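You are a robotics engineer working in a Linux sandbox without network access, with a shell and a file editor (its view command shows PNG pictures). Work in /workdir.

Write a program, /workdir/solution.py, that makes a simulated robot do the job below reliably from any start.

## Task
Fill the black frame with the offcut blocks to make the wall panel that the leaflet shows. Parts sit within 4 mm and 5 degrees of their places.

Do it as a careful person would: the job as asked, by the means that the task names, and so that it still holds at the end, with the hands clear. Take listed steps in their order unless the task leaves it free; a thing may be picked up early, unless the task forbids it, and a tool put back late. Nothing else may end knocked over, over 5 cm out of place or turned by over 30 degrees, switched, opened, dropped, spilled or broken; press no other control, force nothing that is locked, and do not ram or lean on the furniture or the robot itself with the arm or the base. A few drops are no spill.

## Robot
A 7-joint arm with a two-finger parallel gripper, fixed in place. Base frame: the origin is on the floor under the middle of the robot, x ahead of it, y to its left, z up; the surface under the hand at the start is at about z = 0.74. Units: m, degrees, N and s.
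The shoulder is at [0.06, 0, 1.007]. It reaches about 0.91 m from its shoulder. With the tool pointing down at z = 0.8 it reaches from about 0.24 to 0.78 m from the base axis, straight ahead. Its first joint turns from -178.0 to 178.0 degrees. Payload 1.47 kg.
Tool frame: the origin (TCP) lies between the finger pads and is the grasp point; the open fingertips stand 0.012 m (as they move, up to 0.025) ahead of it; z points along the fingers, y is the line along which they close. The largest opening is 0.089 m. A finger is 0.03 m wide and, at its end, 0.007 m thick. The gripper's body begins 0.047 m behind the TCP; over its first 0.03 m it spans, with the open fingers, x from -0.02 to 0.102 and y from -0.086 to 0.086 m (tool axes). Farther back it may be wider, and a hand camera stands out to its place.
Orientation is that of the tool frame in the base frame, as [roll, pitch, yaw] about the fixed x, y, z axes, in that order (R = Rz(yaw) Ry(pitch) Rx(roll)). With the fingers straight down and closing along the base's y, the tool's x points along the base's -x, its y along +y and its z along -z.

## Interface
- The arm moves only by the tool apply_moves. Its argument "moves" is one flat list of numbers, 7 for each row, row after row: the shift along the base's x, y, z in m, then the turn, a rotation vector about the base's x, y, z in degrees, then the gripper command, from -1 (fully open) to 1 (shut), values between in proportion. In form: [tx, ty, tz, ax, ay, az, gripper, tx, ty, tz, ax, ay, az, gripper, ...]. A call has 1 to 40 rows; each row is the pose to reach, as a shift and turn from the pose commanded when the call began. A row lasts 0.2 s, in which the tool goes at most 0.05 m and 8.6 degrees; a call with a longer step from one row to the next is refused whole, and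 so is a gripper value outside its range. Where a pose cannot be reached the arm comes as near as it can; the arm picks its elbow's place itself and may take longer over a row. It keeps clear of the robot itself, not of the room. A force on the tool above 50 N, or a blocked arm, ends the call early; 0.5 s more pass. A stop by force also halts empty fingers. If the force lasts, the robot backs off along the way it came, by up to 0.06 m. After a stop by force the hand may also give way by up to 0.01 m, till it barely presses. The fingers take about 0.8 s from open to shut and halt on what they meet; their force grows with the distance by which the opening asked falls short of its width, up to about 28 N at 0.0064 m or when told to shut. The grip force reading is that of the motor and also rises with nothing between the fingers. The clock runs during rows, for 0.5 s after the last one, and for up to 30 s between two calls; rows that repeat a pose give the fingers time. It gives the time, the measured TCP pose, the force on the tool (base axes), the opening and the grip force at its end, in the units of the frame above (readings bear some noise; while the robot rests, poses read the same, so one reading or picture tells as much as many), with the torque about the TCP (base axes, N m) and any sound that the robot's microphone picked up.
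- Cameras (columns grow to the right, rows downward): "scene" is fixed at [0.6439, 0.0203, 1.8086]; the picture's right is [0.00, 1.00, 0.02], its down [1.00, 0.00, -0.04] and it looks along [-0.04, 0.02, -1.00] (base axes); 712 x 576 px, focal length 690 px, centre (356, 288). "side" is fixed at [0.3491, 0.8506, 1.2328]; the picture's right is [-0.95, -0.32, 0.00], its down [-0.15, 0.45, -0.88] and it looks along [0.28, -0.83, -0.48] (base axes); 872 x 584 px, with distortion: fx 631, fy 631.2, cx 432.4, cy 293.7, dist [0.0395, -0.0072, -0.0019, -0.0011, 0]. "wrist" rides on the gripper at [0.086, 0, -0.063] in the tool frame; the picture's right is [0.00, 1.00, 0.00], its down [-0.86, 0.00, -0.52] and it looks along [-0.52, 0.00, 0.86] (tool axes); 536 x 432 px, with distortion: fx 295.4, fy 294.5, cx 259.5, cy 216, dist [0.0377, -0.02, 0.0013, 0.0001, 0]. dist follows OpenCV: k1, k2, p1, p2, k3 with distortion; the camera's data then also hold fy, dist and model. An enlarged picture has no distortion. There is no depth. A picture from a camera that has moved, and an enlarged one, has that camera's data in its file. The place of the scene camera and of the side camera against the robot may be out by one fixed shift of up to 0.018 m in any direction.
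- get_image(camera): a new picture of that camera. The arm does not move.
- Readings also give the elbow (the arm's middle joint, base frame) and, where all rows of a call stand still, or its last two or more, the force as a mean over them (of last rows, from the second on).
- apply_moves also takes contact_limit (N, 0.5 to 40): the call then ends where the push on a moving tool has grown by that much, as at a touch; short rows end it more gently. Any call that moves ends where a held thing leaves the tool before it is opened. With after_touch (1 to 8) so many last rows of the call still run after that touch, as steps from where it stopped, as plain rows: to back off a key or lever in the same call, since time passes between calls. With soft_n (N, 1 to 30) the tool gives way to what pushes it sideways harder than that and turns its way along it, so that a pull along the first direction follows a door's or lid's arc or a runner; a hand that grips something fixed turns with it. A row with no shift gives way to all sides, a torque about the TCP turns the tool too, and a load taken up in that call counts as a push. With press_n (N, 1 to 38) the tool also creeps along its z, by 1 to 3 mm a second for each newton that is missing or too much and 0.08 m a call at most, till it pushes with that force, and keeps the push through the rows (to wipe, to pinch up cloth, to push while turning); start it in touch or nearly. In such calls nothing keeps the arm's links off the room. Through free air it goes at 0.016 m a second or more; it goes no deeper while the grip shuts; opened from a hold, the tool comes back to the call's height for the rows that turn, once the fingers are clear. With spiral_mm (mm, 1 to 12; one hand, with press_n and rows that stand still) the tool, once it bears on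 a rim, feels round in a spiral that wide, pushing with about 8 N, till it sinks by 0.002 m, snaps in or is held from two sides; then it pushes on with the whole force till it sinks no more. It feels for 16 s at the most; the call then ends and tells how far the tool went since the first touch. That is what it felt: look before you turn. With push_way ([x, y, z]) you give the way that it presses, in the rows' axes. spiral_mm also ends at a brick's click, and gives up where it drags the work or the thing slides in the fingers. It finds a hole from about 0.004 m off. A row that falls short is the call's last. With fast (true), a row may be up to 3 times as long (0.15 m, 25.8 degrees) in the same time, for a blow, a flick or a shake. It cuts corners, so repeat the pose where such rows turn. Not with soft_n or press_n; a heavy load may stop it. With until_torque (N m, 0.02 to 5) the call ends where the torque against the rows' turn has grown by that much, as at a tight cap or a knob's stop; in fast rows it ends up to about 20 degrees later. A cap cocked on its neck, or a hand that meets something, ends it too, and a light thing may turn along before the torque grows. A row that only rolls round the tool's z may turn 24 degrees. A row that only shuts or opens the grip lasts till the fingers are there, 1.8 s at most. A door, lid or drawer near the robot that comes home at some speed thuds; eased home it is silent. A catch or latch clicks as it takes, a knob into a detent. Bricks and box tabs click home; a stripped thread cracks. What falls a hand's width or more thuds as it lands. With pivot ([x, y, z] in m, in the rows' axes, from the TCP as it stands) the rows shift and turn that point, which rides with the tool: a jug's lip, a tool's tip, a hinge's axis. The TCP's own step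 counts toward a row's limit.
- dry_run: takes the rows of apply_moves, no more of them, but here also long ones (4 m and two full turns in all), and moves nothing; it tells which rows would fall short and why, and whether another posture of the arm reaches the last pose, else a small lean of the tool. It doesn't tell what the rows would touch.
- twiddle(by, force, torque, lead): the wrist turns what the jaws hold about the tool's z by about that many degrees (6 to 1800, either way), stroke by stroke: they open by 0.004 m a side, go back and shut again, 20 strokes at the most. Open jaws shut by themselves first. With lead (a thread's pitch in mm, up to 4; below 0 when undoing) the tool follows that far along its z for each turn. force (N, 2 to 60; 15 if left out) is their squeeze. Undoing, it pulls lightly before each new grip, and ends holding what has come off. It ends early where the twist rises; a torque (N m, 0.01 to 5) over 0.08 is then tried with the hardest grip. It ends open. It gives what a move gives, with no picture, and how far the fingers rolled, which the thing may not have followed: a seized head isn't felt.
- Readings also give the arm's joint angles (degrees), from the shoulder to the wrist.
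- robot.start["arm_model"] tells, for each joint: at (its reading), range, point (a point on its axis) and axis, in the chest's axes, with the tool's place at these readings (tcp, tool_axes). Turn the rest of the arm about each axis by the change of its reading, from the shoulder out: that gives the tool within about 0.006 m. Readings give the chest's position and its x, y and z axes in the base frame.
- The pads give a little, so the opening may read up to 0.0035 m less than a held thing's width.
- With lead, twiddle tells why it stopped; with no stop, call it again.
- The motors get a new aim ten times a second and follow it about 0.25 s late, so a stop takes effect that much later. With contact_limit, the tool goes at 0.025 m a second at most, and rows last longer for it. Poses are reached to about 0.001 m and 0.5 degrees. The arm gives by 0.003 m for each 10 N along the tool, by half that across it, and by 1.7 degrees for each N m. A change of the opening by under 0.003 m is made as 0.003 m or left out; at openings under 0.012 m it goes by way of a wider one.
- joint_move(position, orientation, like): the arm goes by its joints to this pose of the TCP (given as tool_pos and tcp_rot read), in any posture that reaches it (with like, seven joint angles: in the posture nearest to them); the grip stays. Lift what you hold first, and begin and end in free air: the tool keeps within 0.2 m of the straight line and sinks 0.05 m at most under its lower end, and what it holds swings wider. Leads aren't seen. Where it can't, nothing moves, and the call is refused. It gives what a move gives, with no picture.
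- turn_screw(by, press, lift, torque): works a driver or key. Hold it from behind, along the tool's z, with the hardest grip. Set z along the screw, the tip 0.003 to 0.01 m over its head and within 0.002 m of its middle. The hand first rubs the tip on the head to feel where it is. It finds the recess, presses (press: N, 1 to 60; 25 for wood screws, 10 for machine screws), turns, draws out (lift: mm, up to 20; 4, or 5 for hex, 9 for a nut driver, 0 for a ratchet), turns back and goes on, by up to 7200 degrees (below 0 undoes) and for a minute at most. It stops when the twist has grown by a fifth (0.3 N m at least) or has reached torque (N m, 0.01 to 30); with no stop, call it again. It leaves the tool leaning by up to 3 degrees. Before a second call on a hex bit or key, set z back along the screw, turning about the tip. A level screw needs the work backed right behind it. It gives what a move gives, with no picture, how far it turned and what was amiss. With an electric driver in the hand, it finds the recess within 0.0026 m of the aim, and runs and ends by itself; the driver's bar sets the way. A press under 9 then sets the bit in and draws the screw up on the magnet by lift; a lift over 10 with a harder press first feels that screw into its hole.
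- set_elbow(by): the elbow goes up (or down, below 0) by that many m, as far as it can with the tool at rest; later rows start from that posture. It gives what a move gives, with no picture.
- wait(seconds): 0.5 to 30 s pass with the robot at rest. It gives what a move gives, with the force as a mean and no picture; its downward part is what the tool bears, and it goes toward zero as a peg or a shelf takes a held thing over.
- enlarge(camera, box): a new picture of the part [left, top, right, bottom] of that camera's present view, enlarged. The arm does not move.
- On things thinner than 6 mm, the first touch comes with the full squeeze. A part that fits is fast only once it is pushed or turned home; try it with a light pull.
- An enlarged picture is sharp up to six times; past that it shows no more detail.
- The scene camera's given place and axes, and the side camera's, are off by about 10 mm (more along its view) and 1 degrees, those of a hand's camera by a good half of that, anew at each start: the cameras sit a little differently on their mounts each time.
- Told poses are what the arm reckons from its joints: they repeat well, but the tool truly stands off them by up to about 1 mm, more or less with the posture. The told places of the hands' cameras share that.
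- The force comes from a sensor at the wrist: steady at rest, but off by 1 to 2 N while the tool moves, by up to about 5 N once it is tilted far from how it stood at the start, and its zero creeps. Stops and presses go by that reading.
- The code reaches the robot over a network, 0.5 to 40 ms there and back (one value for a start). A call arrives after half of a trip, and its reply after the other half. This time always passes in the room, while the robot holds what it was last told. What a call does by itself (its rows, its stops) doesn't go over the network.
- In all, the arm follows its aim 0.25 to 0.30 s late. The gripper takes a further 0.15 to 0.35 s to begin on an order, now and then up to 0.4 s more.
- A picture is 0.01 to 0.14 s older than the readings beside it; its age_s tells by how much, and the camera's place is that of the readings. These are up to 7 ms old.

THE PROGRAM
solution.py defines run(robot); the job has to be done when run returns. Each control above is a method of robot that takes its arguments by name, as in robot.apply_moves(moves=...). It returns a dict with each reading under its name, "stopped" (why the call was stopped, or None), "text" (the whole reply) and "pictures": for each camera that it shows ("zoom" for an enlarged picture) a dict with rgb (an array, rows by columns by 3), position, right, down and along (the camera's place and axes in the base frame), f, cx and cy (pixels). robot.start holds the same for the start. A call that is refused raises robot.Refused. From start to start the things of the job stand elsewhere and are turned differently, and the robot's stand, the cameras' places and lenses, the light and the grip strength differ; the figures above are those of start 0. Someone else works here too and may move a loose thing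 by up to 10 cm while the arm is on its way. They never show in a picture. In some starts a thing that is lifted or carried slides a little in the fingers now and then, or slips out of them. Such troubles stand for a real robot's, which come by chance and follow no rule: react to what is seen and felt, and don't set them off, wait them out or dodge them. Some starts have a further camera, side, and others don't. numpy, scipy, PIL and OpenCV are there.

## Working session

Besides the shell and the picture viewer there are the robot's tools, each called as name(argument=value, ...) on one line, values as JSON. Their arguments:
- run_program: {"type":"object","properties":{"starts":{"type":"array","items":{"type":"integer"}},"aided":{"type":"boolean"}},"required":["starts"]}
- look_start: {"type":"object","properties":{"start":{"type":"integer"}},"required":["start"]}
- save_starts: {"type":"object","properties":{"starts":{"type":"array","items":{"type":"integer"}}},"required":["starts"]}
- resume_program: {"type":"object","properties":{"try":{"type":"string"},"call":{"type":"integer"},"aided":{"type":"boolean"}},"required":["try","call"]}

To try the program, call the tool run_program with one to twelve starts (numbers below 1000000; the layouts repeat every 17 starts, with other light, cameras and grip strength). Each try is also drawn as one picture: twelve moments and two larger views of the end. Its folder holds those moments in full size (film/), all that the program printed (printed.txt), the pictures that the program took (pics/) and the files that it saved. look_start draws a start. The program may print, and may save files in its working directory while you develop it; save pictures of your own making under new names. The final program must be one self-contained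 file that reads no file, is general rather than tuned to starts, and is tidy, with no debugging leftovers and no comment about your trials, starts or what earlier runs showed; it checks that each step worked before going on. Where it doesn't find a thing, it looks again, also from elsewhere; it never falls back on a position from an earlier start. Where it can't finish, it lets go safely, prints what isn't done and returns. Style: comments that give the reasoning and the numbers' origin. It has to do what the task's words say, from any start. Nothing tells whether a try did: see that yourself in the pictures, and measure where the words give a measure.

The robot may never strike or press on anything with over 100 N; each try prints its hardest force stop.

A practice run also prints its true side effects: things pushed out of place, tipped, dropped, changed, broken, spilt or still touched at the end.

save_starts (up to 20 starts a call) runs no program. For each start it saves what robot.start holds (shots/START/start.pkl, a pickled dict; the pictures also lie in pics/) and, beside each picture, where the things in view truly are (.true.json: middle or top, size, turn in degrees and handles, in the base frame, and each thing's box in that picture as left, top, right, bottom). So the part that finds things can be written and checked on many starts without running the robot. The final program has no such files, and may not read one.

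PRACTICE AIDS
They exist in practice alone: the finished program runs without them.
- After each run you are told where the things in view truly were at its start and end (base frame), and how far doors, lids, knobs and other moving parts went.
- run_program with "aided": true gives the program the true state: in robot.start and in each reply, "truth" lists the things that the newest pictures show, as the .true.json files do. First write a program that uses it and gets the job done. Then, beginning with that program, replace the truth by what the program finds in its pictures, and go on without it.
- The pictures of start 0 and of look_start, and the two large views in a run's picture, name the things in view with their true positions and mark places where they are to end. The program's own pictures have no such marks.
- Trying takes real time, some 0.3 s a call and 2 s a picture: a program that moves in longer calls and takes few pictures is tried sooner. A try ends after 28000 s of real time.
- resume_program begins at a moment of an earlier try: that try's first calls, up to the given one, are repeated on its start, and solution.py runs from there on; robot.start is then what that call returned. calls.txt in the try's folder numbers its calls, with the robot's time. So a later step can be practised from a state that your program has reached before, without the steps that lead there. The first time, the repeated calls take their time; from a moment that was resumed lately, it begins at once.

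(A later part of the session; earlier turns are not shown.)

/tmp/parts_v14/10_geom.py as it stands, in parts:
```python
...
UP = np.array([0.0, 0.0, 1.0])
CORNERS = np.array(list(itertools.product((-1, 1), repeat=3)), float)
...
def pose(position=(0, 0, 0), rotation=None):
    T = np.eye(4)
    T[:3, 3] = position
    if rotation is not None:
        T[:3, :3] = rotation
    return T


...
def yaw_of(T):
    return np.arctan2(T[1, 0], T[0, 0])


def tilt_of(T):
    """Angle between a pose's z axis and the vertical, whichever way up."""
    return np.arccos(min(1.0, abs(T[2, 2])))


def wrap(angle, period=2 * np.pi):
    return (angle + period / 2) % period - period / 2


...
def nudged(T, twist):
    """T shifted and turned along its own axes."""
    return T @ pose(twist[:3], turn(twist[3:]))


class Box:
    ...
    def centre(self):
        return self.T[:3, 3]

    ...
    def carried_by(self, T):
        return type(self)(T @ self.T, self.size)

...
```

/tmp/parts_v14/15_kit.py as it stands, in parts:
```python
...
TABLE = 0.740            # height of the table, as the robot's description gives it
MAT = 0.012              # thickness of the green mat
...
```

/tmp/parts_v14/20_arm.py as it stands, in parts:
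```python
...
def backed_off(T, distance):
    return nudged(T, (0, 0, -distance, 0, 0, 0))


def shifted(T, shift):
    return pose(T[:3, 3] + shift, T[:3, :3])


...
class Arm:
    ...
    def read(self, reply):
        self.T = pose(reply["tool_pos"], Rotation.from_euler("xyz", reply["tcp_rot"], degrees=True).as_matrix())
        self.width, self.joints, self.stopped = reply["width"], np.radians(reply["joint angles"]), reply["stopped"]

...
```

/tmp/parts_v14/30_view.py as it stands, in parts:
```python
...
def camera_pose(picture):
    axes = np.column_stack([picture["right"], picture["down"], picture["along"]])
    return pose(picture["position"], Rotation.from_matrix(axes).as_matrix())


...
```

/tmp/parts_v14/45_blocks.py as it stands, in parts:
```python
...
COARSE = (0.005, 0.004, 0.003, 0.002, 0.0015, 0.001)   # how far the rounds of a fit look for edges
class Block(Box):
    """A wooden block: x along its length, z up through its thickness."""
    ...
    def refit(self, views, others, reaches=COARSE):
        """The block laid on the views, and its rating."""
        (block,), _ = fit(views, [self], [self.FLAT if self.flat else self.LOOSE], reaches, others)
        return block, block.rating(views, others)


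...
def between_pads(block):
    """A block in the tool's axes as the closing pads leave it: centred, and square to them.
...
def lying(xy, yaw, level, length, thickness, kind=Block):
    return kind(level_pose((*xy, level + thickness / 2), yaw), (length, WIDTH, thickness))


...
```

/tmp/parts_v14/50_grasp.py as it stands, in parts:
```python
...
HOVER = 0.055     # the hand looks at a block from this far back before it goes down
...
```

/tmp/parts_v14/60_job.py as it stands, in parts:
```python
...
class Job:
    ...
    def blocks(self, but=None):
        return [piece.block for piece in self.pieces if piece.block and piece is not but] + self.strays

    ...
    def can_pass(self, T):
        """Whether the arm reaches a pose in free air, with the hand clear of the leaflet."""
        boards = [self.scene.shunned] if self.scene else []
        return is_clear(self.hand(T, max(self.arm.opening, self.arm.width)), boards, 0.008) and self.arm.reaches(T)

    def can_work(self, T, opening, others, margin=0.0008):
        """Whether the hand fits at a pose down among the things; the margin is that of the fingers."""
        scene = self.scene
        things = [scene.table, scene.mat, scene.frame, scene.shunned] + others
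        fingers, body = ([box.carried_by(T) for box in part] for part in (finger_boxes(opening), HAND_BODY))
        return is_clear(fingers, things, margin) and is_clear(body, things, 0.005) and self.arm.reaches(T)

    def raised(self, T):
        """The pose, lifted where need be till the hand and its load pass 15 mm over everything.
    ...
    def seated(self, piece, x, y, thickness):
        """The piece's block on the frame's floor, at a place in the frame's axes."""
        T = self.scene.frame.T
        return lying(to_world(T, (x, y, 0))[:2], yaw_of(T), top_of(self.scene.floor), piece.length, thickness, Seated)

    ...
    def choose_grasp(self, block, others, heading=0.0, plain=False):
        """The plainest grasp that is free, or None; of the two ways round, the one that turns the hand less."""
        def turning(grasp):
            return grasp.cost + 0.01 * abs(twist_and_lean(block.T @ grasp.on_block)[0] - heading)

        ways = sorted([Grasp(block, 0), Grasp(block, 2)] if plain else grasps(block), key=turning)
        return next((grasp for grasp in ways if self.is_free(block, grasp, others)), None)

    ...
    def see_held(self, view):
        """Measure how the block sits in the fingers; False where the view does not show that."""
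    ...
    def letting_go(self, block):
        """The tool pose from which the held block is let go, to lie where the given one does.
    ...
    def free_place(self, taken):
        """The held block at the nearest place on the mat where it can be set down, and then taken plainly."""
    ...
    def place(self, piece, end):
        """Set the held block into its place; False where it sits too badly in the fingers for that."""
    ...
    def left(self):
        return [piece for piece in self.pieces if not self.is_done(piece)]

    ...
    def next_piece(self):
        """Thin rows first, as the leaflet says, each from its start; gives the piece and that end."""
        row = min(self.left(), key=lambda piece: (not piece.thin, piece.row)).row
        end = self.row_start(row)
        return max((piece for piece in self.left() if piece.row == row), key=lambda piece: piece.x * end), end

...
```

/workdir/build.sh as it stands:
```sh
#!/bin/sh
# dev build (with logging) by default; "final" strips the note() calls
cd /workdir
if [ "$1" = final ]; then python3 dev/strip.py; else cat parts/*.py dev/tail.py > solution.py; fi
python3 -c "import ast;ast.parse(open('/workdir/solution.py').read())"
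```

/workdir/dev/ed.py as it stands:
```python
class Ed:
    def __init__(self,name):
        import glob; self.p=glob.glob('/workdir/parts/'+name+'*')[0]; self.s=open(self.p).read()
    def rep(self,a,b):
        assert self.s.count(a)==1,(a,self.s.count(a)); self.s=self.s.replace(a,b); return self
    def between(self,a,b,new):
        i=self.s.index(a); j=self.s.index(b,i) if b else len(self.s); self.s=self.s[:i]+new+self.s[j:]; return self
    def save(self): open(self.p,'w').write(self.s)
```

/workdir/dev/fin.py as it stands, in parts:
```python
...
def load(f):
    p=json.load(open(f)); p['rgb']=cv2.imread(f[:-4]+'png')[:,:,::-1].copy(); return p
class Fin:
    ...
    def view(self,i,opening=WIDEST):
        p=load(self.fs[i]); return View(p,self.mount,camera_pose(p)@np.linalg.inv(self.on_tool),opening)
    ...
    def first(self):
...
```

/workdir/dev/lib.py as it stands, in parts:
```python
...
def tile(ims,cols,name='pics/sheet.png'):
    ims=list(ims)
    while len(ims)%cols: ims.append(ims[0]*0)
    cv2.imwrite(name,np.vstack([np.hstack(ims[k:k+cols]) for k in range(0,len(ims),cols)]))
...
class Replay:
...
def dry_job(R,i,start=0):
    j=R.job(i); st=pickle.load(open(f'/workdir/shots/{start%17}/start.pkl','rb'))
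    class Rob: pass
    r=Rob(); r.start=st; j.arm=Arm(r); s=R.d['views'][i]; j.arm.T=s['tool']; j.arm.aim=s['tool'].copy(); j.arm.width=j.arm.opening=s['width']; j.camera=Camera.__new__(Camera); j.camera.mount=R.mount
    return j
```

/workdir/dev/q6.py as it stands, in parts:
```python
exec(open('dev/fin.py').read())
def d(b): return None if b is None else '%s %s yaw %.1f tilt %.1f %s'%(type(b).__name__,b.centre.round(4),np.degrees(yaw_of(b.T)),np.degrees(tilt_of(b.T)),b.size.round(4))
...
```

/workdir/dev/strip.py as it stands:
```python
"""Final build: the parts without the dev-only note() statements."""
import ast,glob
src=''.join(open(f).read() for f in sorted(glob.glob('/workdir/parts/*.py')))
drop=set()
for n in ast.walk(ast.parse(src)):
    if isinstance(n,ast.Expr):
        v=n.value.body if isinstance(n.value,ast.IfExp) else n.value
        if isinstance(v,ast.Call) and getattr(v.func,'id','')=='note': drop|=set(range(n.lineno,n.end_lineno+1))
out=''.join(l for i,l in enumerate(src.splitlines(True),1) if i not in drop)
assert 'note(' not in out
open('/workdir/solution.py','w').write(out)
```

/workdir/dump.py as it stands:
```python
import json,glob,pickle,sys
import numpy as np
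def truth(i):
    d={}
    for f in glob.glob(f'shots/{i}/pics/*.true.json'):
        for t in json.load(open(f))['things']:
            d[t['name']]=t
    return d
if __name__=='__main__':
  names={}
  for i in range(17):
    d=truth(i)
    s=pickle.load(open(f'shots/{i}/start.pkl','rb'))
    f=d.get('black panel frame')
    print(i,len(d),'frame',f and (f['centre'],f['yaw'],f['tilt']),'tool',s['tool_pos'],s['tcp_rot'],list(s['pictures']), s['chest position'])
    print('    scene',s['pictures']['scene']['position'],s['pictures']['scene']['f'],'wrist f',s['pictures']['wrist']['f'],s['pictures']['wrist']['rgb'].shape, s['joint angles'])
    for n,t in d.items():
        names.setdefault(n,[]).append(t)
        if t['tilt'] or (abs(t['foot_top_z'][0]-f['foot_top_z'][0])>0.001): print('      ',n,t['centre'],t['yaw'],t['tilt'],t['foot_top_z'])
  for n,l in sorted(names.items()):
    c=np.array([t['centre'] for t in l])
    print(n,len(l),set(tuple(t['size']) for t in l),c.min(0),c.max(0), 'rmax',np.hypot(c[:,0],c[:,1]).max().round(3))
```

```bash
cd /workdir; python3 dev/ends.py runs/034_start*; python3 - <<'EOF'
import json,glob,re,numpy as np
fs=sorted(glob.glob('runs/034_start233/pics/*_zoom.json'),key=lambda f:int(re.findall(r'(\d+)_zoom',f)[0]))
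out=[]
for i,f in enumerate(fs):
    p=json.load(open(f))['position']
    out.append('%d:(%.2f,%.2f)'%(i,p[0],p[1]) if p[2]<0.95 else '.')
print(' '.join(out))
EOF
```

```text
. . . . . . . . . . . . . . . . . . . . 20:(0.46,-0.10) 21:(0.60,-0.22) 22:(0.61,0.18) 23:(0.47,0.07) 24:(0.42,-0.33) 25:(0.59,-0.21) 26:(0.59,-0.21) 27:(0.59,-0.21) 28:(0.59,-0.21) 29:(0.42,-0.44) 30:(0.59,-0.14) 31:(0.59,-0.14) 32:(0.71,0.28) 33:(0.59,-0.08) 34:(0.59,-0.09) 35:(0.55,0.13) 36:(0.59,-0.01) 37:(0.59,-0.01) 38:(0.70,0.36) . . . . . . . . . . . . . . 53:(0.63,0.35) 54:(0.51,-0.20) 55:(0.51,-0.20) 56:(0.48,-0.35) 57:(0.51,-0.12) 58:(0.51,-0.12) 59:(0.35,-0.44) 60:(0.51,-0.02) 61:(0.51,-0.02) 62:(0.49,0.20) 63:(0.43,-0.21) 64:(0.43,-0.22) 65:(0.47,0.48) 66:(0.43,-0.15) 67:(0.43,-0.16) 68:(0.49,0.13) 69:(0.43,-0.08) 70:(0.43,-0.08) 71:(0.35,0.22) 72:(0.35,0.22) 73:(0.36,0.21) 74:(0.36,0.22) 75:(0.36,0.21) 76:(0.36,0.21) 77:(0.36,0.21) 78:(0.36,0.22) 79:(0.36,0.21) 80:(0.36,0.21) 81:(0.36,0.21) 82:(0.36,0.22) 83:(0.36,0.21) 84:(0.36,0.21) 85:(0.36,0.21) 86:(0.36,0.22) 87:(0.36,0.21) 88:(0.36,0.21) 89:(0.36,0.21) 90:(0.36,0.22) 91:(0.36,0.21) 92:(0.36,0.21) 93:(0.36,0.21) 94:(0.36,0.22) 95:(0.36,0.21) 96:(0.36,0.21) 97:(0.36,0.21) 98:(0.36,0.22) 99:(0.36,0.21) 100:(0.36,0.21) 101:(0.36,0.21) 102:(0.36,0.22) 103:(0.36,0.21) 104:(0.36,0.21) 105:(0.36,0.21) 106:(0.36,0.22) 107:(0.36,0.21) 108:(0.36,0.21) 109:(0.36,0.21) 110:(0.36,0.22) 111:(0.36,0.21) 112:(0.36,0.21) 113:(0.36,0.21) 114:(0.36,0.22) 115:(0.36,0.21) 116:(0.36,0.21) 117:(0.36,0.21) 118:(0.36,0.22) 119:(0.36,0.21) 120:(0.36,0.21) 121:(0.36,0.21) 122:(0.36,0.22) 123:(0.36,0.21) 124:(0.36,0.21) 125:(0.36,0.21) 126:(0.36,0.22) 127:(0.36,0.21) 128:(0.36,0.21) 129:(0.36,0.21) 130:(0.36,0.22) 131:(0.36,0.21) 132:(0.36,0.21) 133:(0.36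,0.21) 134:(0.36,0.22) 135:(0.36,0.21) 136:(0.36,0.21) 137:(0.36,0.21) 138:(0.36,0.22) 139:(0.36,0.21) 140:(0.36,0.21) 141:(0.36,0.21) 142:(0.36,0.22) 143:(0.36,0.21) 144:(0.36,0.21) 145:(0.36,0.21) 146:(0.36,0.22) 147:(0.36,0.21) 148:(0.36,0.21) 149:(0.36,0.21) 150:(0.36,0.22) 151:(0.36,0.21) 152:(0.36,0.21) 153:(0.36,0.21) 154:(0.36,0.22) 155:(0.36,0.21) 156:(0.36,0.21) 157:(0.36,0.21) 158:(0.36,0.22) 159:(0.36,0.21) 160:(0.36,0.21) 161:(0.36,0.21) 162:(0.36,0.22) 163:(0.36,0.21) 164:(0.36,0.21) 165:(0.36,0.21) 166:(0.36,0.22) 167:(0.36,0.21) 168:(0.36,0.21) 169:(0.36,0.21) 170:(0.36,0.22) 171:(0.36,0.21) 172:(0.36,0.21) 173:(0.36,0.21) 174:(0.36,0.22) 175:(0.36,0.21) 176:(0.36,0.21) 177:(0.36,0.21) 178:(0.36,0.22) 179:(0.36,0.21) 180:(0.36,0.21) 181:(0.36,0.21) 182:(0.36,0.22) 183:(0.36,0.21) 184:(0.36,0.21) 185:(0.36,0.21) 186:(0.36,0.22) 187:(0.36,0.21) 188:(0.36,0.21) 189:(0.36,0.21) 190:(0.36,0.22) 191:(0.36,0.21) 192:(0.36,0.21) 193:(0.36,0.21) 194:(0.36,0.22) 195:(0.36,0.21) 196:(0.36,0.21) 197:(0.36,0.21) . . . . . . . . . . . . . . 212:(0.36,0.21) 213:(0.36,0.21) 214:(0.36,0.20) 215:(0.36,0.20) 216:(0.43,0.00) 217:(0.43,0.00) . . . . . . . . . . . . . . 232:(0.66,0.33) 233:(0.55,-0.23) 234:(0.55,-0.23) 235:(0.49,-0.44) 236:(0.55,-0.16) 237:(0.55,-0.17) 238:(0.62,-0.35) 239:(0.55,-0.07) 240:(0.55,-0.07) 241:(0.65,-0.36) 242:(0.55,0.01) 243:(0.55,0.01) 244:(0.28,-0.25) 245:(0.47,-0.23) 246:(0.47,-0.22) 247:(0.53,0.33) 248:(0.47,-0.15) 249:(0.47,-0.16) 250:(0.41,0.09) 251:(0.47,-0.08) 252:(0.47,-0.09) 253:(0.56,-0.43) 254:(0.47,-0.01) 255:(0.47,-0.01) . . . . . . . . . . . . . .
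```

View /workdir/pics/sheet.png

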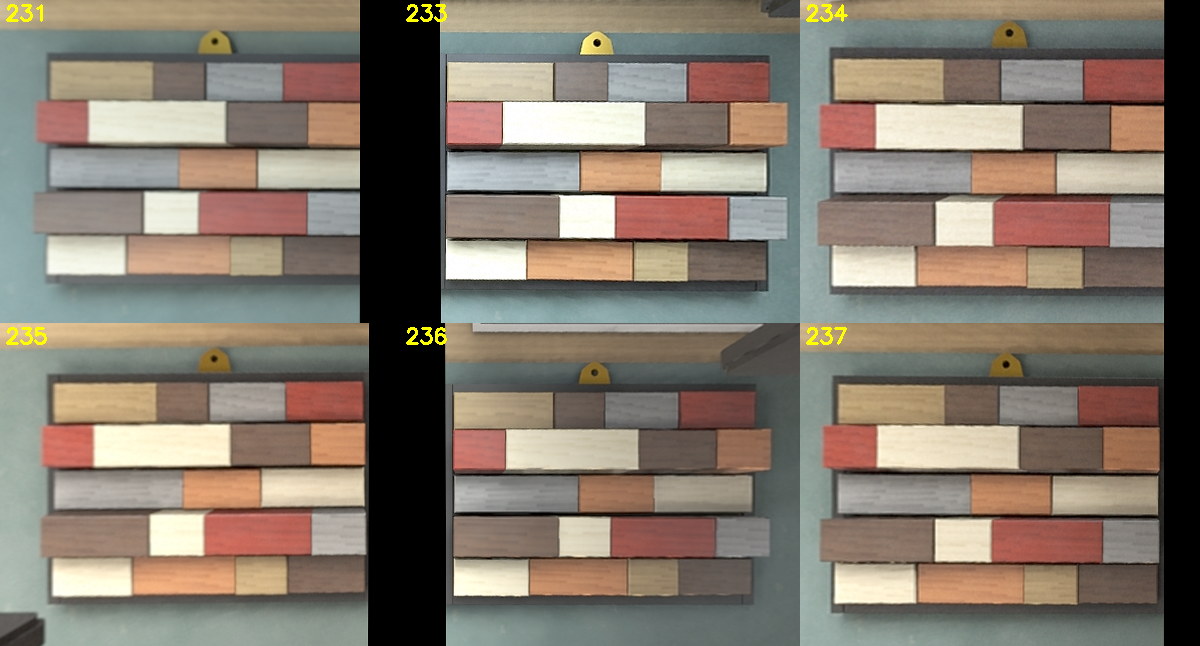

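View /workdir/runs/034_start233/film.png

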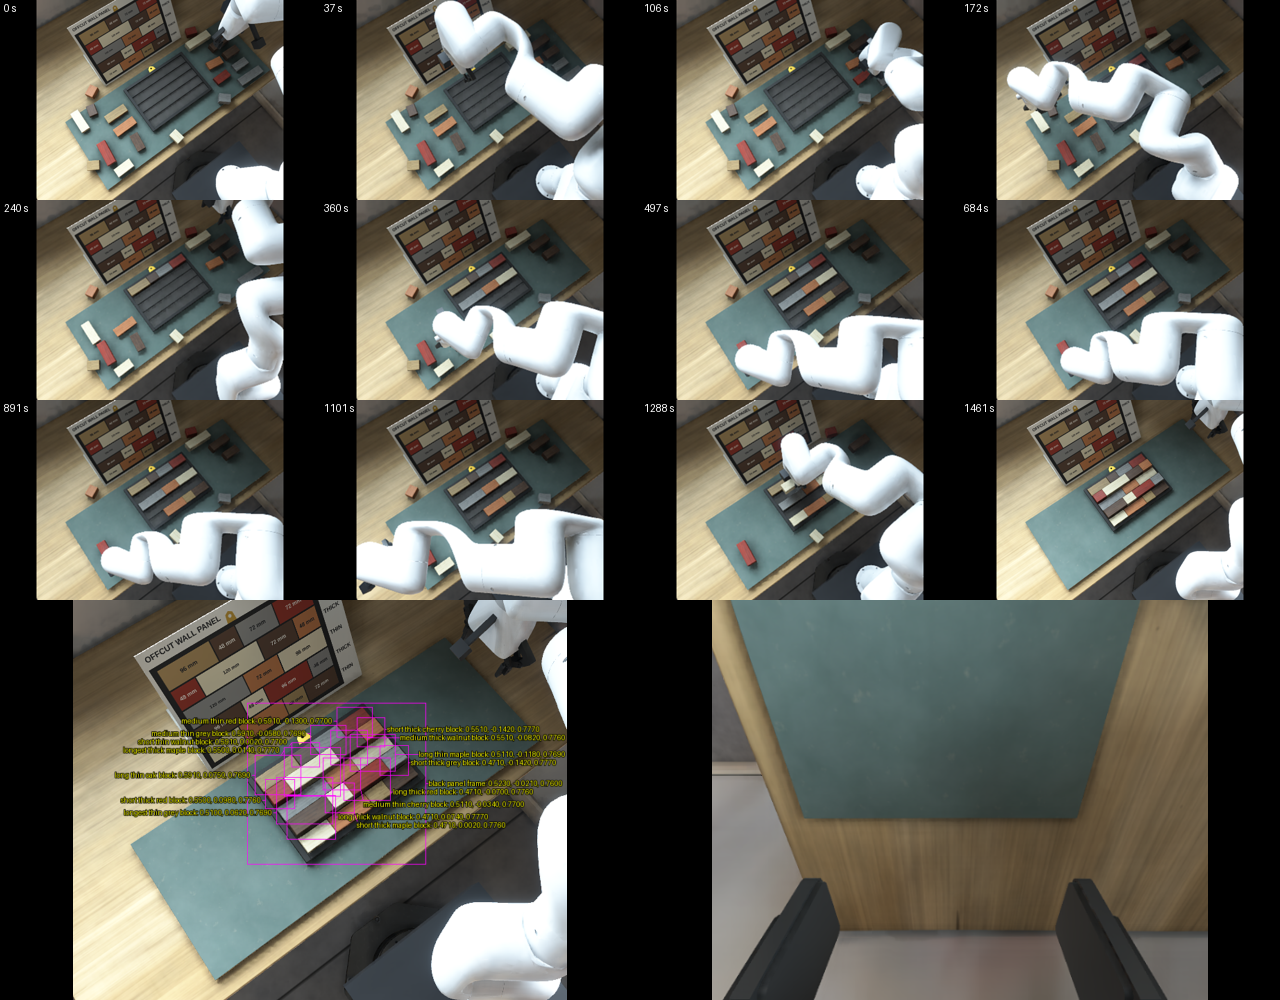

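```bash
cd /workdir && cat > dev/q2.py <<'EOF'
exec(open('dev/fin.py').read())
F=Fin('034_start233')
ims=[]
for i in (71,72,73,74,75,76,77,78):
    p=load(F.fs[i]); T=camera_pose(p)@np.linalg.inv(F.on_tool)
    print(i,F.no[i],T[:3,3].round(4),np.degrees(yaw_of(T)).round(1),np.degrees(tilt_of(T)).round(1))
    im=p['rgb'][:,:,::-1].copy(); im=(255*(im/255.)**.75).astype(np.uint8); cv2.putText(im,str(i),(5,25),0,.8,(0,255,255),2); ims.append(cv2.resize(im,None,fx=.75,fy=.75))
tile(ims,4)
EOF
python3 dev/q2.py
```

```text
71 273 [0.354 0.305 0.835] -88.8 0.2
72 278 [0.355 0.304 0.828] -89.4 0.2
73 281 [0.357 0.298 0.826] -89.9 0.3
74 287 [0.358 0.305 0.839] -89.8 0.1
75 289 [0.359 0.298 0.835] -90.4 0.4
76 294 [0.358 0.298 0.828] -90.4 0.3
77 296 [0.357 0.299 0.826] -90.1 0.2
78 303 [0.358 0.305 0.84 ] -90.1 0.2
```

View /workdir/pics/sheet.png

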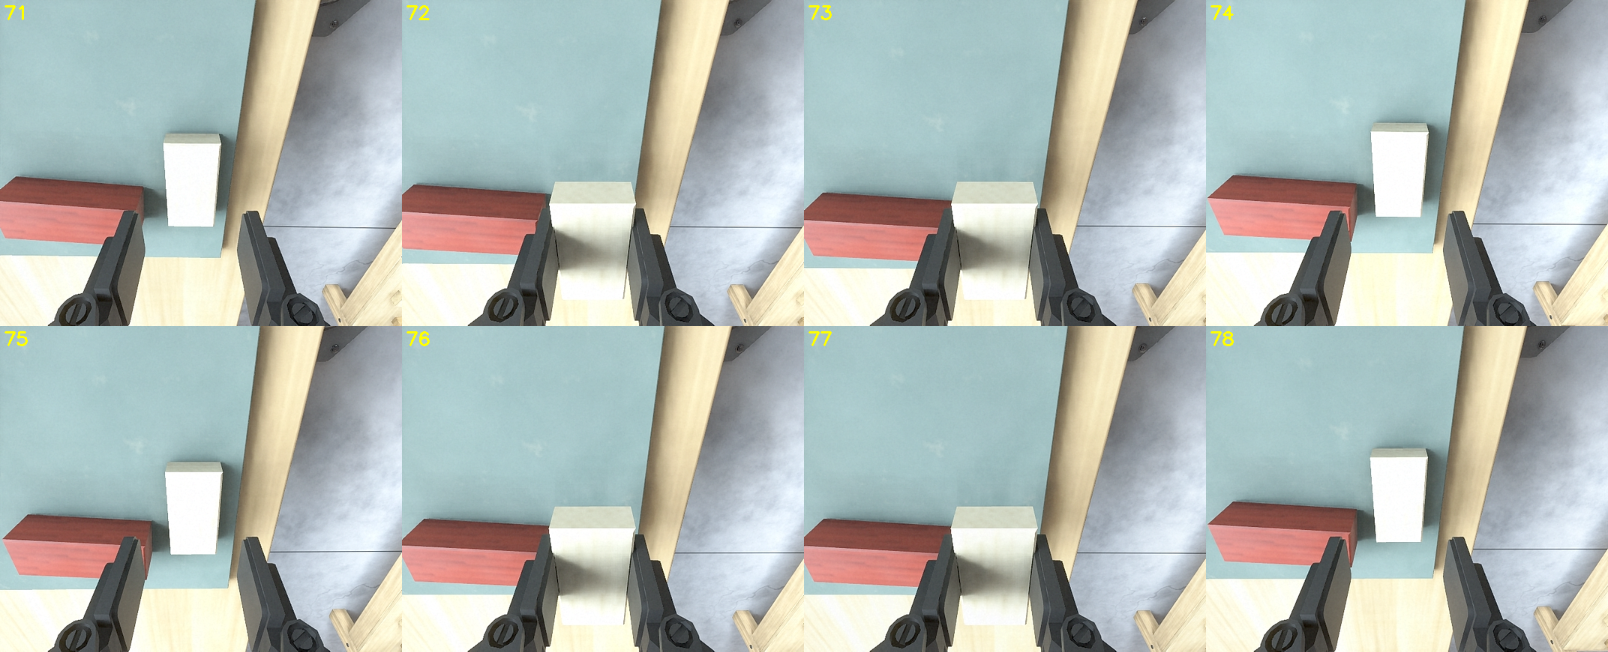

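```bash
cd /workdir && cat > dev/q7.py <<'EOF'
exec(open('dev/fin.py').read())
def d(b): return None if b is None else '%s yaw %.1f'%(b.centre.round(4),np.degrees(yaw_of(b.T)))
F=Fin('034_start233'); j=F.first()
g=j.pieces[15]
for p in j.pieces:
    if p.thin and p is not g: p.block=j.seated(p,p.x,p.y,p.size[2])
o=j.blocks(but=g); j.arm.opening=j.arm.width=0.05
for h,c in ((71,72),(75,76),(79,80)):
    j.held=None
    b,r=g.block.refit([F.view(h,.05)],o); gr=j.choose_grasp(b,o); print(h,'block',d(b),round(r,2),'plain' if gr.plain else 'not plain')
    v=F.view(c,.036); j.arm.T=v.tool; j.grasp=gr; j.held=between_pads(b.carried_by(np.linalg.inv(b.T@gr.on_block)))
    keep,g.block=g.block,None; t=time.time(); place=j.free_place([]); t=time.time()-t; g.block=b; j.held=None
    rng=np.random.default_rng(0)
    ok=[j.choose_grasp(Block(nudged(place.T,np.r_[rng.normal(0,.001,2),0,0,0,rng.normal(0,.015)]),place.size),o,plain=True) is not None for _ in range(30)]
    print('   place',d(place),'%.1f s'%t,'plainly free with noise: %d/30'%sum(ok),flush=True)
EOF
timeout 500 python3 dev/q7.py
```

```text
71 block [0.352 0.312 0.761] yaw 90.8 0.82 not plain
   place [0.356 0.29  0.761] yaw -90.0 0.0 s plainly free with noise: 30/30
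75 block [0.356 0.307 0.761] yaw 89.7 0.79 not plain
   place [0.356 0.29  0.761] yaw -90.0 0.0 s plainly free with noise: 30/30
79 block [0.356 0.306 0.761] yaw 90.1 0.8 not plain
   place [0.356 0.29  0.761] yaw -90.0 0.0 s plainly free with noise: 30/30
```

```bash
cd /workdir && cat > dev/q8.py <<'EOF'
exec(open('dev/fin.py').read())
F=Fin('034_start233'); j=F.first(); g=j.pieces[15]; red=j.pieces[13]; red0=red.block
for p in j.pieces:
    if p.thin and p is not g: p.block=j.seated(p,p.x,p.y,p.size[2])
j.arm.opening=j.arm.width=0.05; b,r=g.block.refit([F.view(75,.05)],j.blocks(but=g)); gr=j.choose_grasp(b,j.blocks(but=g)); g.block=None
for dy in (0,.001,.002,.003,.005,.008):
    red.block=red0.carried_by(pose((0,dy,0))); o=j.blocks()
    j.arm.T=F.view(76,.036).tool; j.grasp=gr; j.held=between_pads(b.carried_by(np.linalg.inv(b.T@gr.on_block)))
    t=time.time(); place=j.free_place([]); t=time.time()-t; j.held=None; rng=np.random.default_rng(0)
    ok=[j.choose_grasp(Block(nudged(place.T,np.r_[rng.normal(0,.0012,2),0,0,0,rng.normal(0,.015)]),place.size),o,plain=True) is not None for _ in range(40)]
    print(dy,'place',place.centre.round(3),'%.2f s'%t,'free with noise: %d/40'%sum(ok),flush=True)
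EOF
echo before; python3 dev/q8.py
python3 - <<'EOF'
import sys
sys.path.insert(0,'dev')
from ed import Ed
Ed('60_job').rep('''                T = self.letting_go(block)
                if (self.can_work(T, self.grasp.opening, others) and self.can_pass(self.raised(backed_off(T, HOVER)))
                        and self.can_pass(self.raised(T)) and self.choose_grasp(block, others, plain=True)):
                    return block
''','''                # It comes to lie a millimetre or two off the place, and must be free to take all the same.
                T, off = self.letting_go(block), [block.carried_by(pose(way)) for way in CORNERS[::2] * (0.003, 0.003, 0)]
                if (self.can_work(T, self.grasp.opening, others) and self.can_pass(self.raised(backed_off(T, HOVER)))
                        and self.can_pass(self.raised(T)) and all(self.choose_grasp(b, others, plain=True) for b in off)):
                    return block
''').save()
EOF
echo after; python3 dev/q8.py; awk 'length>120' parts/60_job.py | grep -v note
```

```text
before
0 place [0.356 0.29  0.761] 0.04 s free with noise: 40/40
0.001 place [0.356 0.29  0.761] 0.04 s free with noise: 40/40
0.002 place [0.356 0.29  0.761] 0.05 s free with noise: 40/40
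0.003 place [0.356 0.29  0.761] 0.04 s free with noise: 40/40
0.005 place [0.356 0.29  0.761] 0.04 s free with noise: 40/40
0.008 place [0.356 0.305 0.761] 0.04 s free with noise: 40/40
after
0 place [0.356 0.29  0.761] 0.08 s free with noise: 40/40
0.001 place [0.356 0.29  0.761] 0.08 s free with noise: 40/40
0.002 place [0.356 0.29  0.761] 0.08 s free with noise: 40/40
0.003 place [0.356 0.29  0.761] 0.08 s free with noise: 40/40
0.005 place [0.356 0.29  0.761] 0.08 s free with noise: 40/40
0.008 place [0.356 0.305 0.761] 0.08 s free with noise: 40/40
                T, off = self.letting_go(block), [block.carried_by(pose(way)) for way in CORNERS[::2] * (0.003, 0.003, 0)]
                        and self.can_pass(self.raised(T)) and all(self.choose_grasp(b, others, plain=True) for b in off)):
```

```bash
cd /workdir && cp /tmp/parts_v14/60_job.py parts/60_job.py && cat > dev/q7.py <<'EOF'
exec(open('dev/fin.py').read())
def d(b): return None if b is None else '%s yaw %.1f'%(b.centre.round(4),np.degrees(yaw_of(b.T)))
note=lambda *a:print('     note',*[d(x) if isinstance(x,Box) else x for x in a])
F=Fin('034_start233'); j=F.first()
g=j.pieces[15]; print('red',d(j.pieces[13].block),'maple',d(g.block))
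V=[F.view(i) for i in range(39,53)]
for p in j.pieces:
    if p.block is not None and p.row>=3: 
        b,r=p.block.refit(V,j.blocks(but=p),COARSE[2:]); print(p,d(p.block),'->',d(b),round(r,2)); p.block=b if r>.45 else p.block
for p in j.pieces:
    if p.thin and p is not g: p.block=j.seated(p,p.x,p.y,p.size[2])
o=j.blocks(but=g)
for h,c in ((71,72),(75,76),(79,80)):
    j.held=None; j.arm.opening=j.arm.width=0.05
    b,r=g.block.refit([F.view(h,.05)],o); gr=j.choose_grasp(b,o); print(h,'block',d(b),'tool',(b.T@gr.on_block)[:3,3],'opening',gr.opening,'cost',gr.cost)
    v=F.view(c,.036); j.arm.T=v.tool; j.grasp=gr; j.arm.width=.036; j.arm.opening=.024
    T=b.T@gr.on_block; T[:3,:3]=v.tool[:3,:3]; j.held=between_pads(b.carried_by(np.linalg.inv(T)))
    g.block=None; print('  held',d(j.held)); j.see_held(v); print('  held',d(j.held))
    place=j.free_place([]); print('  place',d(place),'tool',j.letting_go(place)[:3,3],'really',F.view(c+1).tool[:3,3]); g.block=place
    j.held=None; j.arm.opening=j.arm.width=0.05
    for y in (.290,.300,.303,.305,.307,.309):
        q=lying((.356,y),-np.pi/2,TABLE+MAT,*b.size[::2]); print('     ',y,j.choose_grasp(q,o,plain=True) is not None,end='')
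    print()
    b,r=place.refit([F.view(c+2,.05)],o); print('  next look',d(b),r); g.block=b
EOF
timeout 500 python3 dev/q7.py
```

```text
red [0.439 0.337 0.767] yaw 175.7 maple [0.352 0.312 0.761] yaw 90.9
the thick 96 mm block of row 4, 0 mm from the left [ 0.553 -0.34   0.768] yaw 91.7 -> [ 0.553 -0.34   0.768] yaw 91.5 0.81
the thick 48 mm block of row 4, 96 mm from the left [0.328 0.073 0.767] yaw 9.5 -> [0.328 0.074 0.767] yaw 9.1 0.79
the thick 96 mm block of row 4, 144 mm from the left [0.439 0.337 0.767] yaw 175.7 -> [0.439 0.337 0.767] yaw 175.7 0.84
the thick 48 mm block of row 4, 240 mm from the left [ 0.338 -0.188  0.768] yaw 47.8 -> [ 0.337 -0.188  0.768] yaw 48.4 0.78
the thin 72 mm block of row 5, 0 mm from the left [0.352 0.312 0.761] yaw 90.9 -> [0.352 0.312 0.761] yaw 90.9 0.84
the thin 96 mm block of row 5, 72 mm from the left [0.486 0.218 0.76 ] yaw 91.4 -> [0.486 0.219 0.76 ] yaw 91.5 0.86
the thin 48 mm block of row 5, 168 mm from the left [0.43  0.404 0.761] yaw 59.3 -> [0.43  0.404 0.761] yaw 59.4 0.76
the thin 72 mm block of row 5, 216 mm from the left [0.404 0.212 0.76 ] yaw 173.9 -> [0.404 0.213 0.76 ] yaw 173.9 0.86
71 block [0.352 0.312 0.761] yaw 90.8 tool [0.352 0.304 0.78 ] opening 0.049999999999999996 cost 0.09599999999999997
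  held [-0.008 -0.     0.019] yaw -0.0
     note in hand 0.8148384767752606 1.022902549747573 [-0.007  0.001  0.018] yaw -0.0 [-0.008 -0.     0.019] yaw -0.0
  held [-0.007  0.001  0.018] yaw -0.0
  place [0.356 0.305 0.761] yaw -90.0 tool [0.357 0.298 0.779] really [0.357 0.298 0.826]
      0.29 True      0.3 True      0.303 True      0.305 True      0.307 False      0.309 False
  next look [0.356 0.307 0.761] yaw -90.2 0.7996163374640284
75 block [0.356 0.307 0.761] yaw -90.3 tool [0.356 0.299 0.78 ] opening 0.049999999999999996 cost 0.09599999999999997
  held [-0.008  0.     0.019] yaw -0.0
     note in hand 0.8063970129279208 0.825151031784821 [-0.006  0.001  0.018] yaw -0.0 [-0.008  0.     0.019] yaw -0.0
  held [-0.006  0.001  0.018] yaw -0.0
  place [0.356 0.305 0.761] yaw -90.0 tool [0.357 0.299 0.779] really [0.357 0.299 0.826]
      0.29 True      0.3 True      0.303 True      0.305 True      0.307 False      0.309 False
  next look [0.356 0.306 0.761] yaw -89.9 0.8156736313122874
79 block [0.356 0.306 0.761] yaw -89.9 tool [0.356 0.298 0.78 ] opening 0.049999999999999996 cost 0.09599999999999997
  held [-0.008  0.     0.019] yaw -0.0
     note in hand 0.573823835883574 0.9421089437472441 [-0.007  0.001  0.018] yaw -0.0 [-0.008  0.     0.019] yaw -0.0
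  held [-0.007  0.001  0.018] yaw -0.0
  place [0.356 0.305 0.761] yaw -90.0 tool [0.357 0.298 0.779] really [0.358 0.298 0.826]
      0.29 True      0.3 True      0.303 True      0.305 True      0.307 False      0.309 False
  next look [0.356 0.307 0.761] yaw -89.8 0.82149515228934
```

```bash
cd /workdir && python3 - <<'EOF'
import sys
sys.path.insert(0,'dev')
from ed import Ed
Ed('60_job').rep('''                T = self.letting_go(block)
                if (self.can_work(T, self.grasp.opening, others) and self.can_pass(self.raised(backed_off(T, HOVER)))
                        and self.can_pass(self.raised(T)) and self.choose_grasp(block, others, plain=True)):
                    return block
''','''                T = self.letting_go(block)
                # It comes to lie up to 3 mm off the place, and must be free to take all the same.
                landings = [block.carried_by(pose(way)) for way in CORNERS[::2] * (0.003, 0.003, 0)]
                if (self.can_work(T, self.grasp.opening, others) and self.can_pass(self.raised(backed_off(T, HOVER)))
                        and self.can_pass(self.raised(T))
                        and all(self.choose_grasp(landing, others, plain=True) for landing in landings)):
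                    return block
''').save()
EOF
timeout 500 python3 dev/q7.py | grep "place" ; ./build.sh final && python3 dev/lint.py && grep -n "note(\|truth\|TEST" solution.py; rm -rf /tmp/parts_v15; cp -r parts /tmp/parts_v15; cp solution.py /tmp/solution_v15.py; md5sum solution.py; diff /tmp/solution_v14.py solution.py
```

```text
  place [0.356 0.29  0.761] yaw -90.0 tool [0.357 0.283 0.779] really [0.357 0.298 0.826]
  place [0.356 0.29  0.761] yaw -90.0 tool [0.357 0.283 0.78 ] really [0.357 0.299 0.826]
  place [0.356 0.29  0.761] yaw -90.0 tool [0.357 0.283 0.779] really [0.358 0.298 0.826]
used once: ['run', '__str__']
attrs never read: set()
1876 lines; long: []
[]
245fa82ed77973f771fa045a69bcf364  solution.py
1635a1636,1637
>                 # It comes to lie up to 3 mm off the place, and must be free to take all the same.
>                 landings = [block.carried_by(pose(way)) for way in CORNERS[::2] * (0.003, 0.003, 0)]
1637c1639,1640
<                         and self.can_pass(self.raised(T)) and self.choose_grasp(block, others, plain=True)):
---
>                         and self.can_pass(self.raised(T))
>                         and all(self.choose_grasp(landing, others, plain=True) for landing in landings)):
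```

```bash
cd /workdir && cat > dev/q9.py <<'EOF'
exec(open('dev/lib.py').read())
for run in sys.argv[1:]:
    R=Replay(run); i=next(k for k,v in enumerate(R.d['views']) if v['state'] and any(v['state']['blocks']))
    j=dry_job(R,i,int(run.split('start')[1])); bad=[]; worst=0; far=0; n=0
    for p in j.pieces:
        b=p.block
        if b is None: continue
        j.held=None; j.arm.opening=j.arm.width=.05; gr=j.choose_grasp(b,j.blocks(but=p))
        if gr is None: bad.append('no grasp'); continue
        T=b.T@gr.on_block; j.grasp=gr; j.held=between_pads(b.carried_by(np.linalg.inv(T))); j.arm.T=shifted(T,UP*.05); p.block=None; t=time.time(); n+=1
        try: far=max(far,math.dist(j.free_place([]).centre,b.centre))
        except Trouble: bad.append(str(p))
        worst=max(worst,time.time()-t); p.block=b
    print(run,n,'blocks; no place:',bad,'slowest %.1f s, farthest %.2f m'%(worst,far),flush=True)
EOF
(timeout 550 python3 dev/q9.py runs/029_start* runs/022_start10[479] > /tmp/a.txt 2>&1 & timeout 550 python3 dev/q9.py runs/030_start* runs/020_start{37,38,40} > /tmp/b.txt 2>&1; wait); cat /tmp/a.txt /tmp/b.txt | cut -c1-220
```

```text
runs/029_start113 19 blocks; no place: [] slowest 0.5 s, farthest 0.40 m
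runs/029_start114 19 blocks; no place: [] slowest 0.1 s, farthest 0.13 m
runs/029_start116 19 blocks; no place: [] slowest 0.1 s, farthest 0.13 m
runs/029_start117 19 blocks; no place: [] slowest 0.1 s, farthest 0.12 m
runs/029_start118 19 blocks; no place: [] slowest 0.2 s, farthest 0.33 m
runs/029_start125 19 blocks; no place: [] slowest 0.8 s, farthest 0.49 m
runs/022_start104 19 blocks; no place: [] slowest 0.1 s, farthest 0.15 m
runs/022_start107 19 blocks; no place: [] slowest 0.4 s, farthest 0.68 m
runs/022_start109 19 blocks; no place: [] slowest 0.1 s, farthest 0.13 m
runs/030_start119 19 blocks; no place: ['the thin 120 mm block of row 3, 0 mm from the left', 'the thin 96 mm block of row 3, 192 mm from the left'] slowest 1.7 s, farthest 0.33 m
runs/030_start122 19 blocks; no place: [] slowest 0.3 s, farthest 0.28 m
runs/030_start123 19 blocks; no place: [] slowest 0.1 s, farthest 0.27 m
runs/030_start129 19 blocks; no place: [] slowest 0.1 s, farthest 0.28 m
runs/030_start130 19 blocks; no place: [] slowest 0.8 s, farthest 0.37 m
runs/030_start132 19 blocks; no place: [] slowest 0.3 s, farthest 0.19 m
runs/020_start37 19 blocks; no place: [] slowest 0.2 s, farthest 0.27 m
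runs/020_start38 19 blocks; no place: [] slowest 0.1 s, farthest 0.27 m
runs/020_start40 19 blocks; no place: [] slowest 0.8 s, farthest 0.49 m
```

```bash
cd /workdir && python3 - <<'EOF'
import sys
sys.path.insert(0,'dev')
from ed import Ed
Ed('60_job').rep('''        for spot, yaw in sorted(itertools.product(spots, along), key=lambda way: math.dist(way[0], here[:3, 3])
                                + 0.03 * abs(wrap(way[1] - yaw_of(here)))):
''','''        ways = sorted(itertools.product(spots, along),
                      key=lambda way: math.dist(way[0], here[:3, 3]) + 0.03 * abs(wrap(way[1] - yaw_of(here))))
        # It lands up to 3 mm off and should be free to take all the same; on a crowded mat, less has to do.
        for slack, (spot, yaw) in itertools.product((0.003, 0.0), ways):
''').rep('''                # It comes to lie up to 3 mm off the place, and must be free to take all the same.
                landings = [block.carried_by(pose(way)) for way in CORNERS[::2] * (0.003, 0.003, 0)]
''','''                landings = [block.carried_by(pose(off)) for off in CORNERS[::2] * (slack, slack, 0)]
''').save()
EOF
python3 dev/q9.py runs/030_start119; timeout 300 python3 dev/q7.py | grep "place"
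cat > dev/q10.py <<'EOF'
exec(open('dev/lib.py').read())
for run in sys.argv[1:]:
    R=Replay(run); i=next(k for k,v in enumerate(R.d['views']) if v['state'] and any(v['state']['blocks']))
    j=dry_job(R,i,int(run.split('start')[1])); out=[]
    while j.left():
        p,_=j.next_piece(); b=p.block
        j.held=None; j.arm.opening=j.arm.width=.05; gr=j.choose_grasp(b,j.blocks(but=p))
        T=b.T@gr.on_block; j.grasp=gr; j.held=between_pads(b.carried_by(np.linalg.inv(T))); j.arm.T=shifted(T,UP*.05); p.block=None
        try: j.free_place([]); r='ok'
        except Trouble: r='NONE'
        out.append('%d/%.0f%s:%s'%(p.row+1,p.length*1000,'' if gr.plain else '*',r)); p.block=j.seated(p,p.x,p.y,p.size[2])
    print(run,*out,flush=True)
EOF
python3 dev/q10.py runs/030_start119
```

```text
runs/030_start119 19 blocks; no place: [] slowest 2.9 s, farthest 0.40 m
  place [0.356 0.29  0.761] yaw -90.0 tool [0.357 0.283 0.779] really [0.357 0.298 0.826]
  place [0.356 0.29  0.761] yaw -90.0 tool [0.357 0.283 0.78 ] really [0.357 0.299 0.826]
  place [0.356 0.29  0.761] yaw -90.0 tool [0.357 0.283 0.779] really [0.358 0.298 0.826]
runs/030_start119 1/96:ok 1/48*:ok 1/72:ok 1/72:ok 3/120:ok 3/72:ok 3/96*:ok 5/72:ok 5/96:ok 5/48:ok 5/72:ok 2/48:ok 2/120*:ok 2/72:ok 2/48*:ok 4/96:ok 4/48:ok 4/96:ok 4/48:ok
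```

```bash
cd /workdir && ./build.sh final && python3 dev/lint.py && grep -n "note(\|truth\|TEST" solution.py; rm -rf /tmp/parts_v15; cp -r parts /tmp/parts_v15; cp solution.py /tmp/solution_v15.py; md5sum solution.py; diff /tmp/solution_v14.py solution.py
```

```text
used once: ['__str__', 'run']
attrs never read: set()
1877 lines; long: []
[]
0123a23100d8464b4aaa9c1045cb8532  solution.py
1630,1631c1630,1633
<         for spot, yaw in sorted(itertools.product(spots, along), key=lambda way: math.dist(way[0], here[:3, 3])
<                                 + 0.03 * abs(wrap(way[1] - yaw_of(here)))):
---
>         ways = sorted(itertools.product(spots, along),
>                       key=lambda way: math.dist(way[0], here[:3, 3]) + 0.03 * abs(wrap(way[1] - yaw_of(here))))
>         # It lands up to 3 mm off and should be free to take all the same; on a crowded mat, less has to do.
>         for slack, (spot, yaw) in itertools.product((0.003, 0.0), ways):
1635a1638
>                 landings = [block.carried_by(pose(off)) for off in CORNERS[::2] * (slack, slack, 0)]
1637c1640,1641
<                         and self.can_pass(self.raised(T)) and self.choose_grasp(block, others, plain=True)):
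---
>                         and self.can_pass(self.raised(T))
>                         and all(self.choose_grasp(landing, others, plain=True) for landing in landings)):
```

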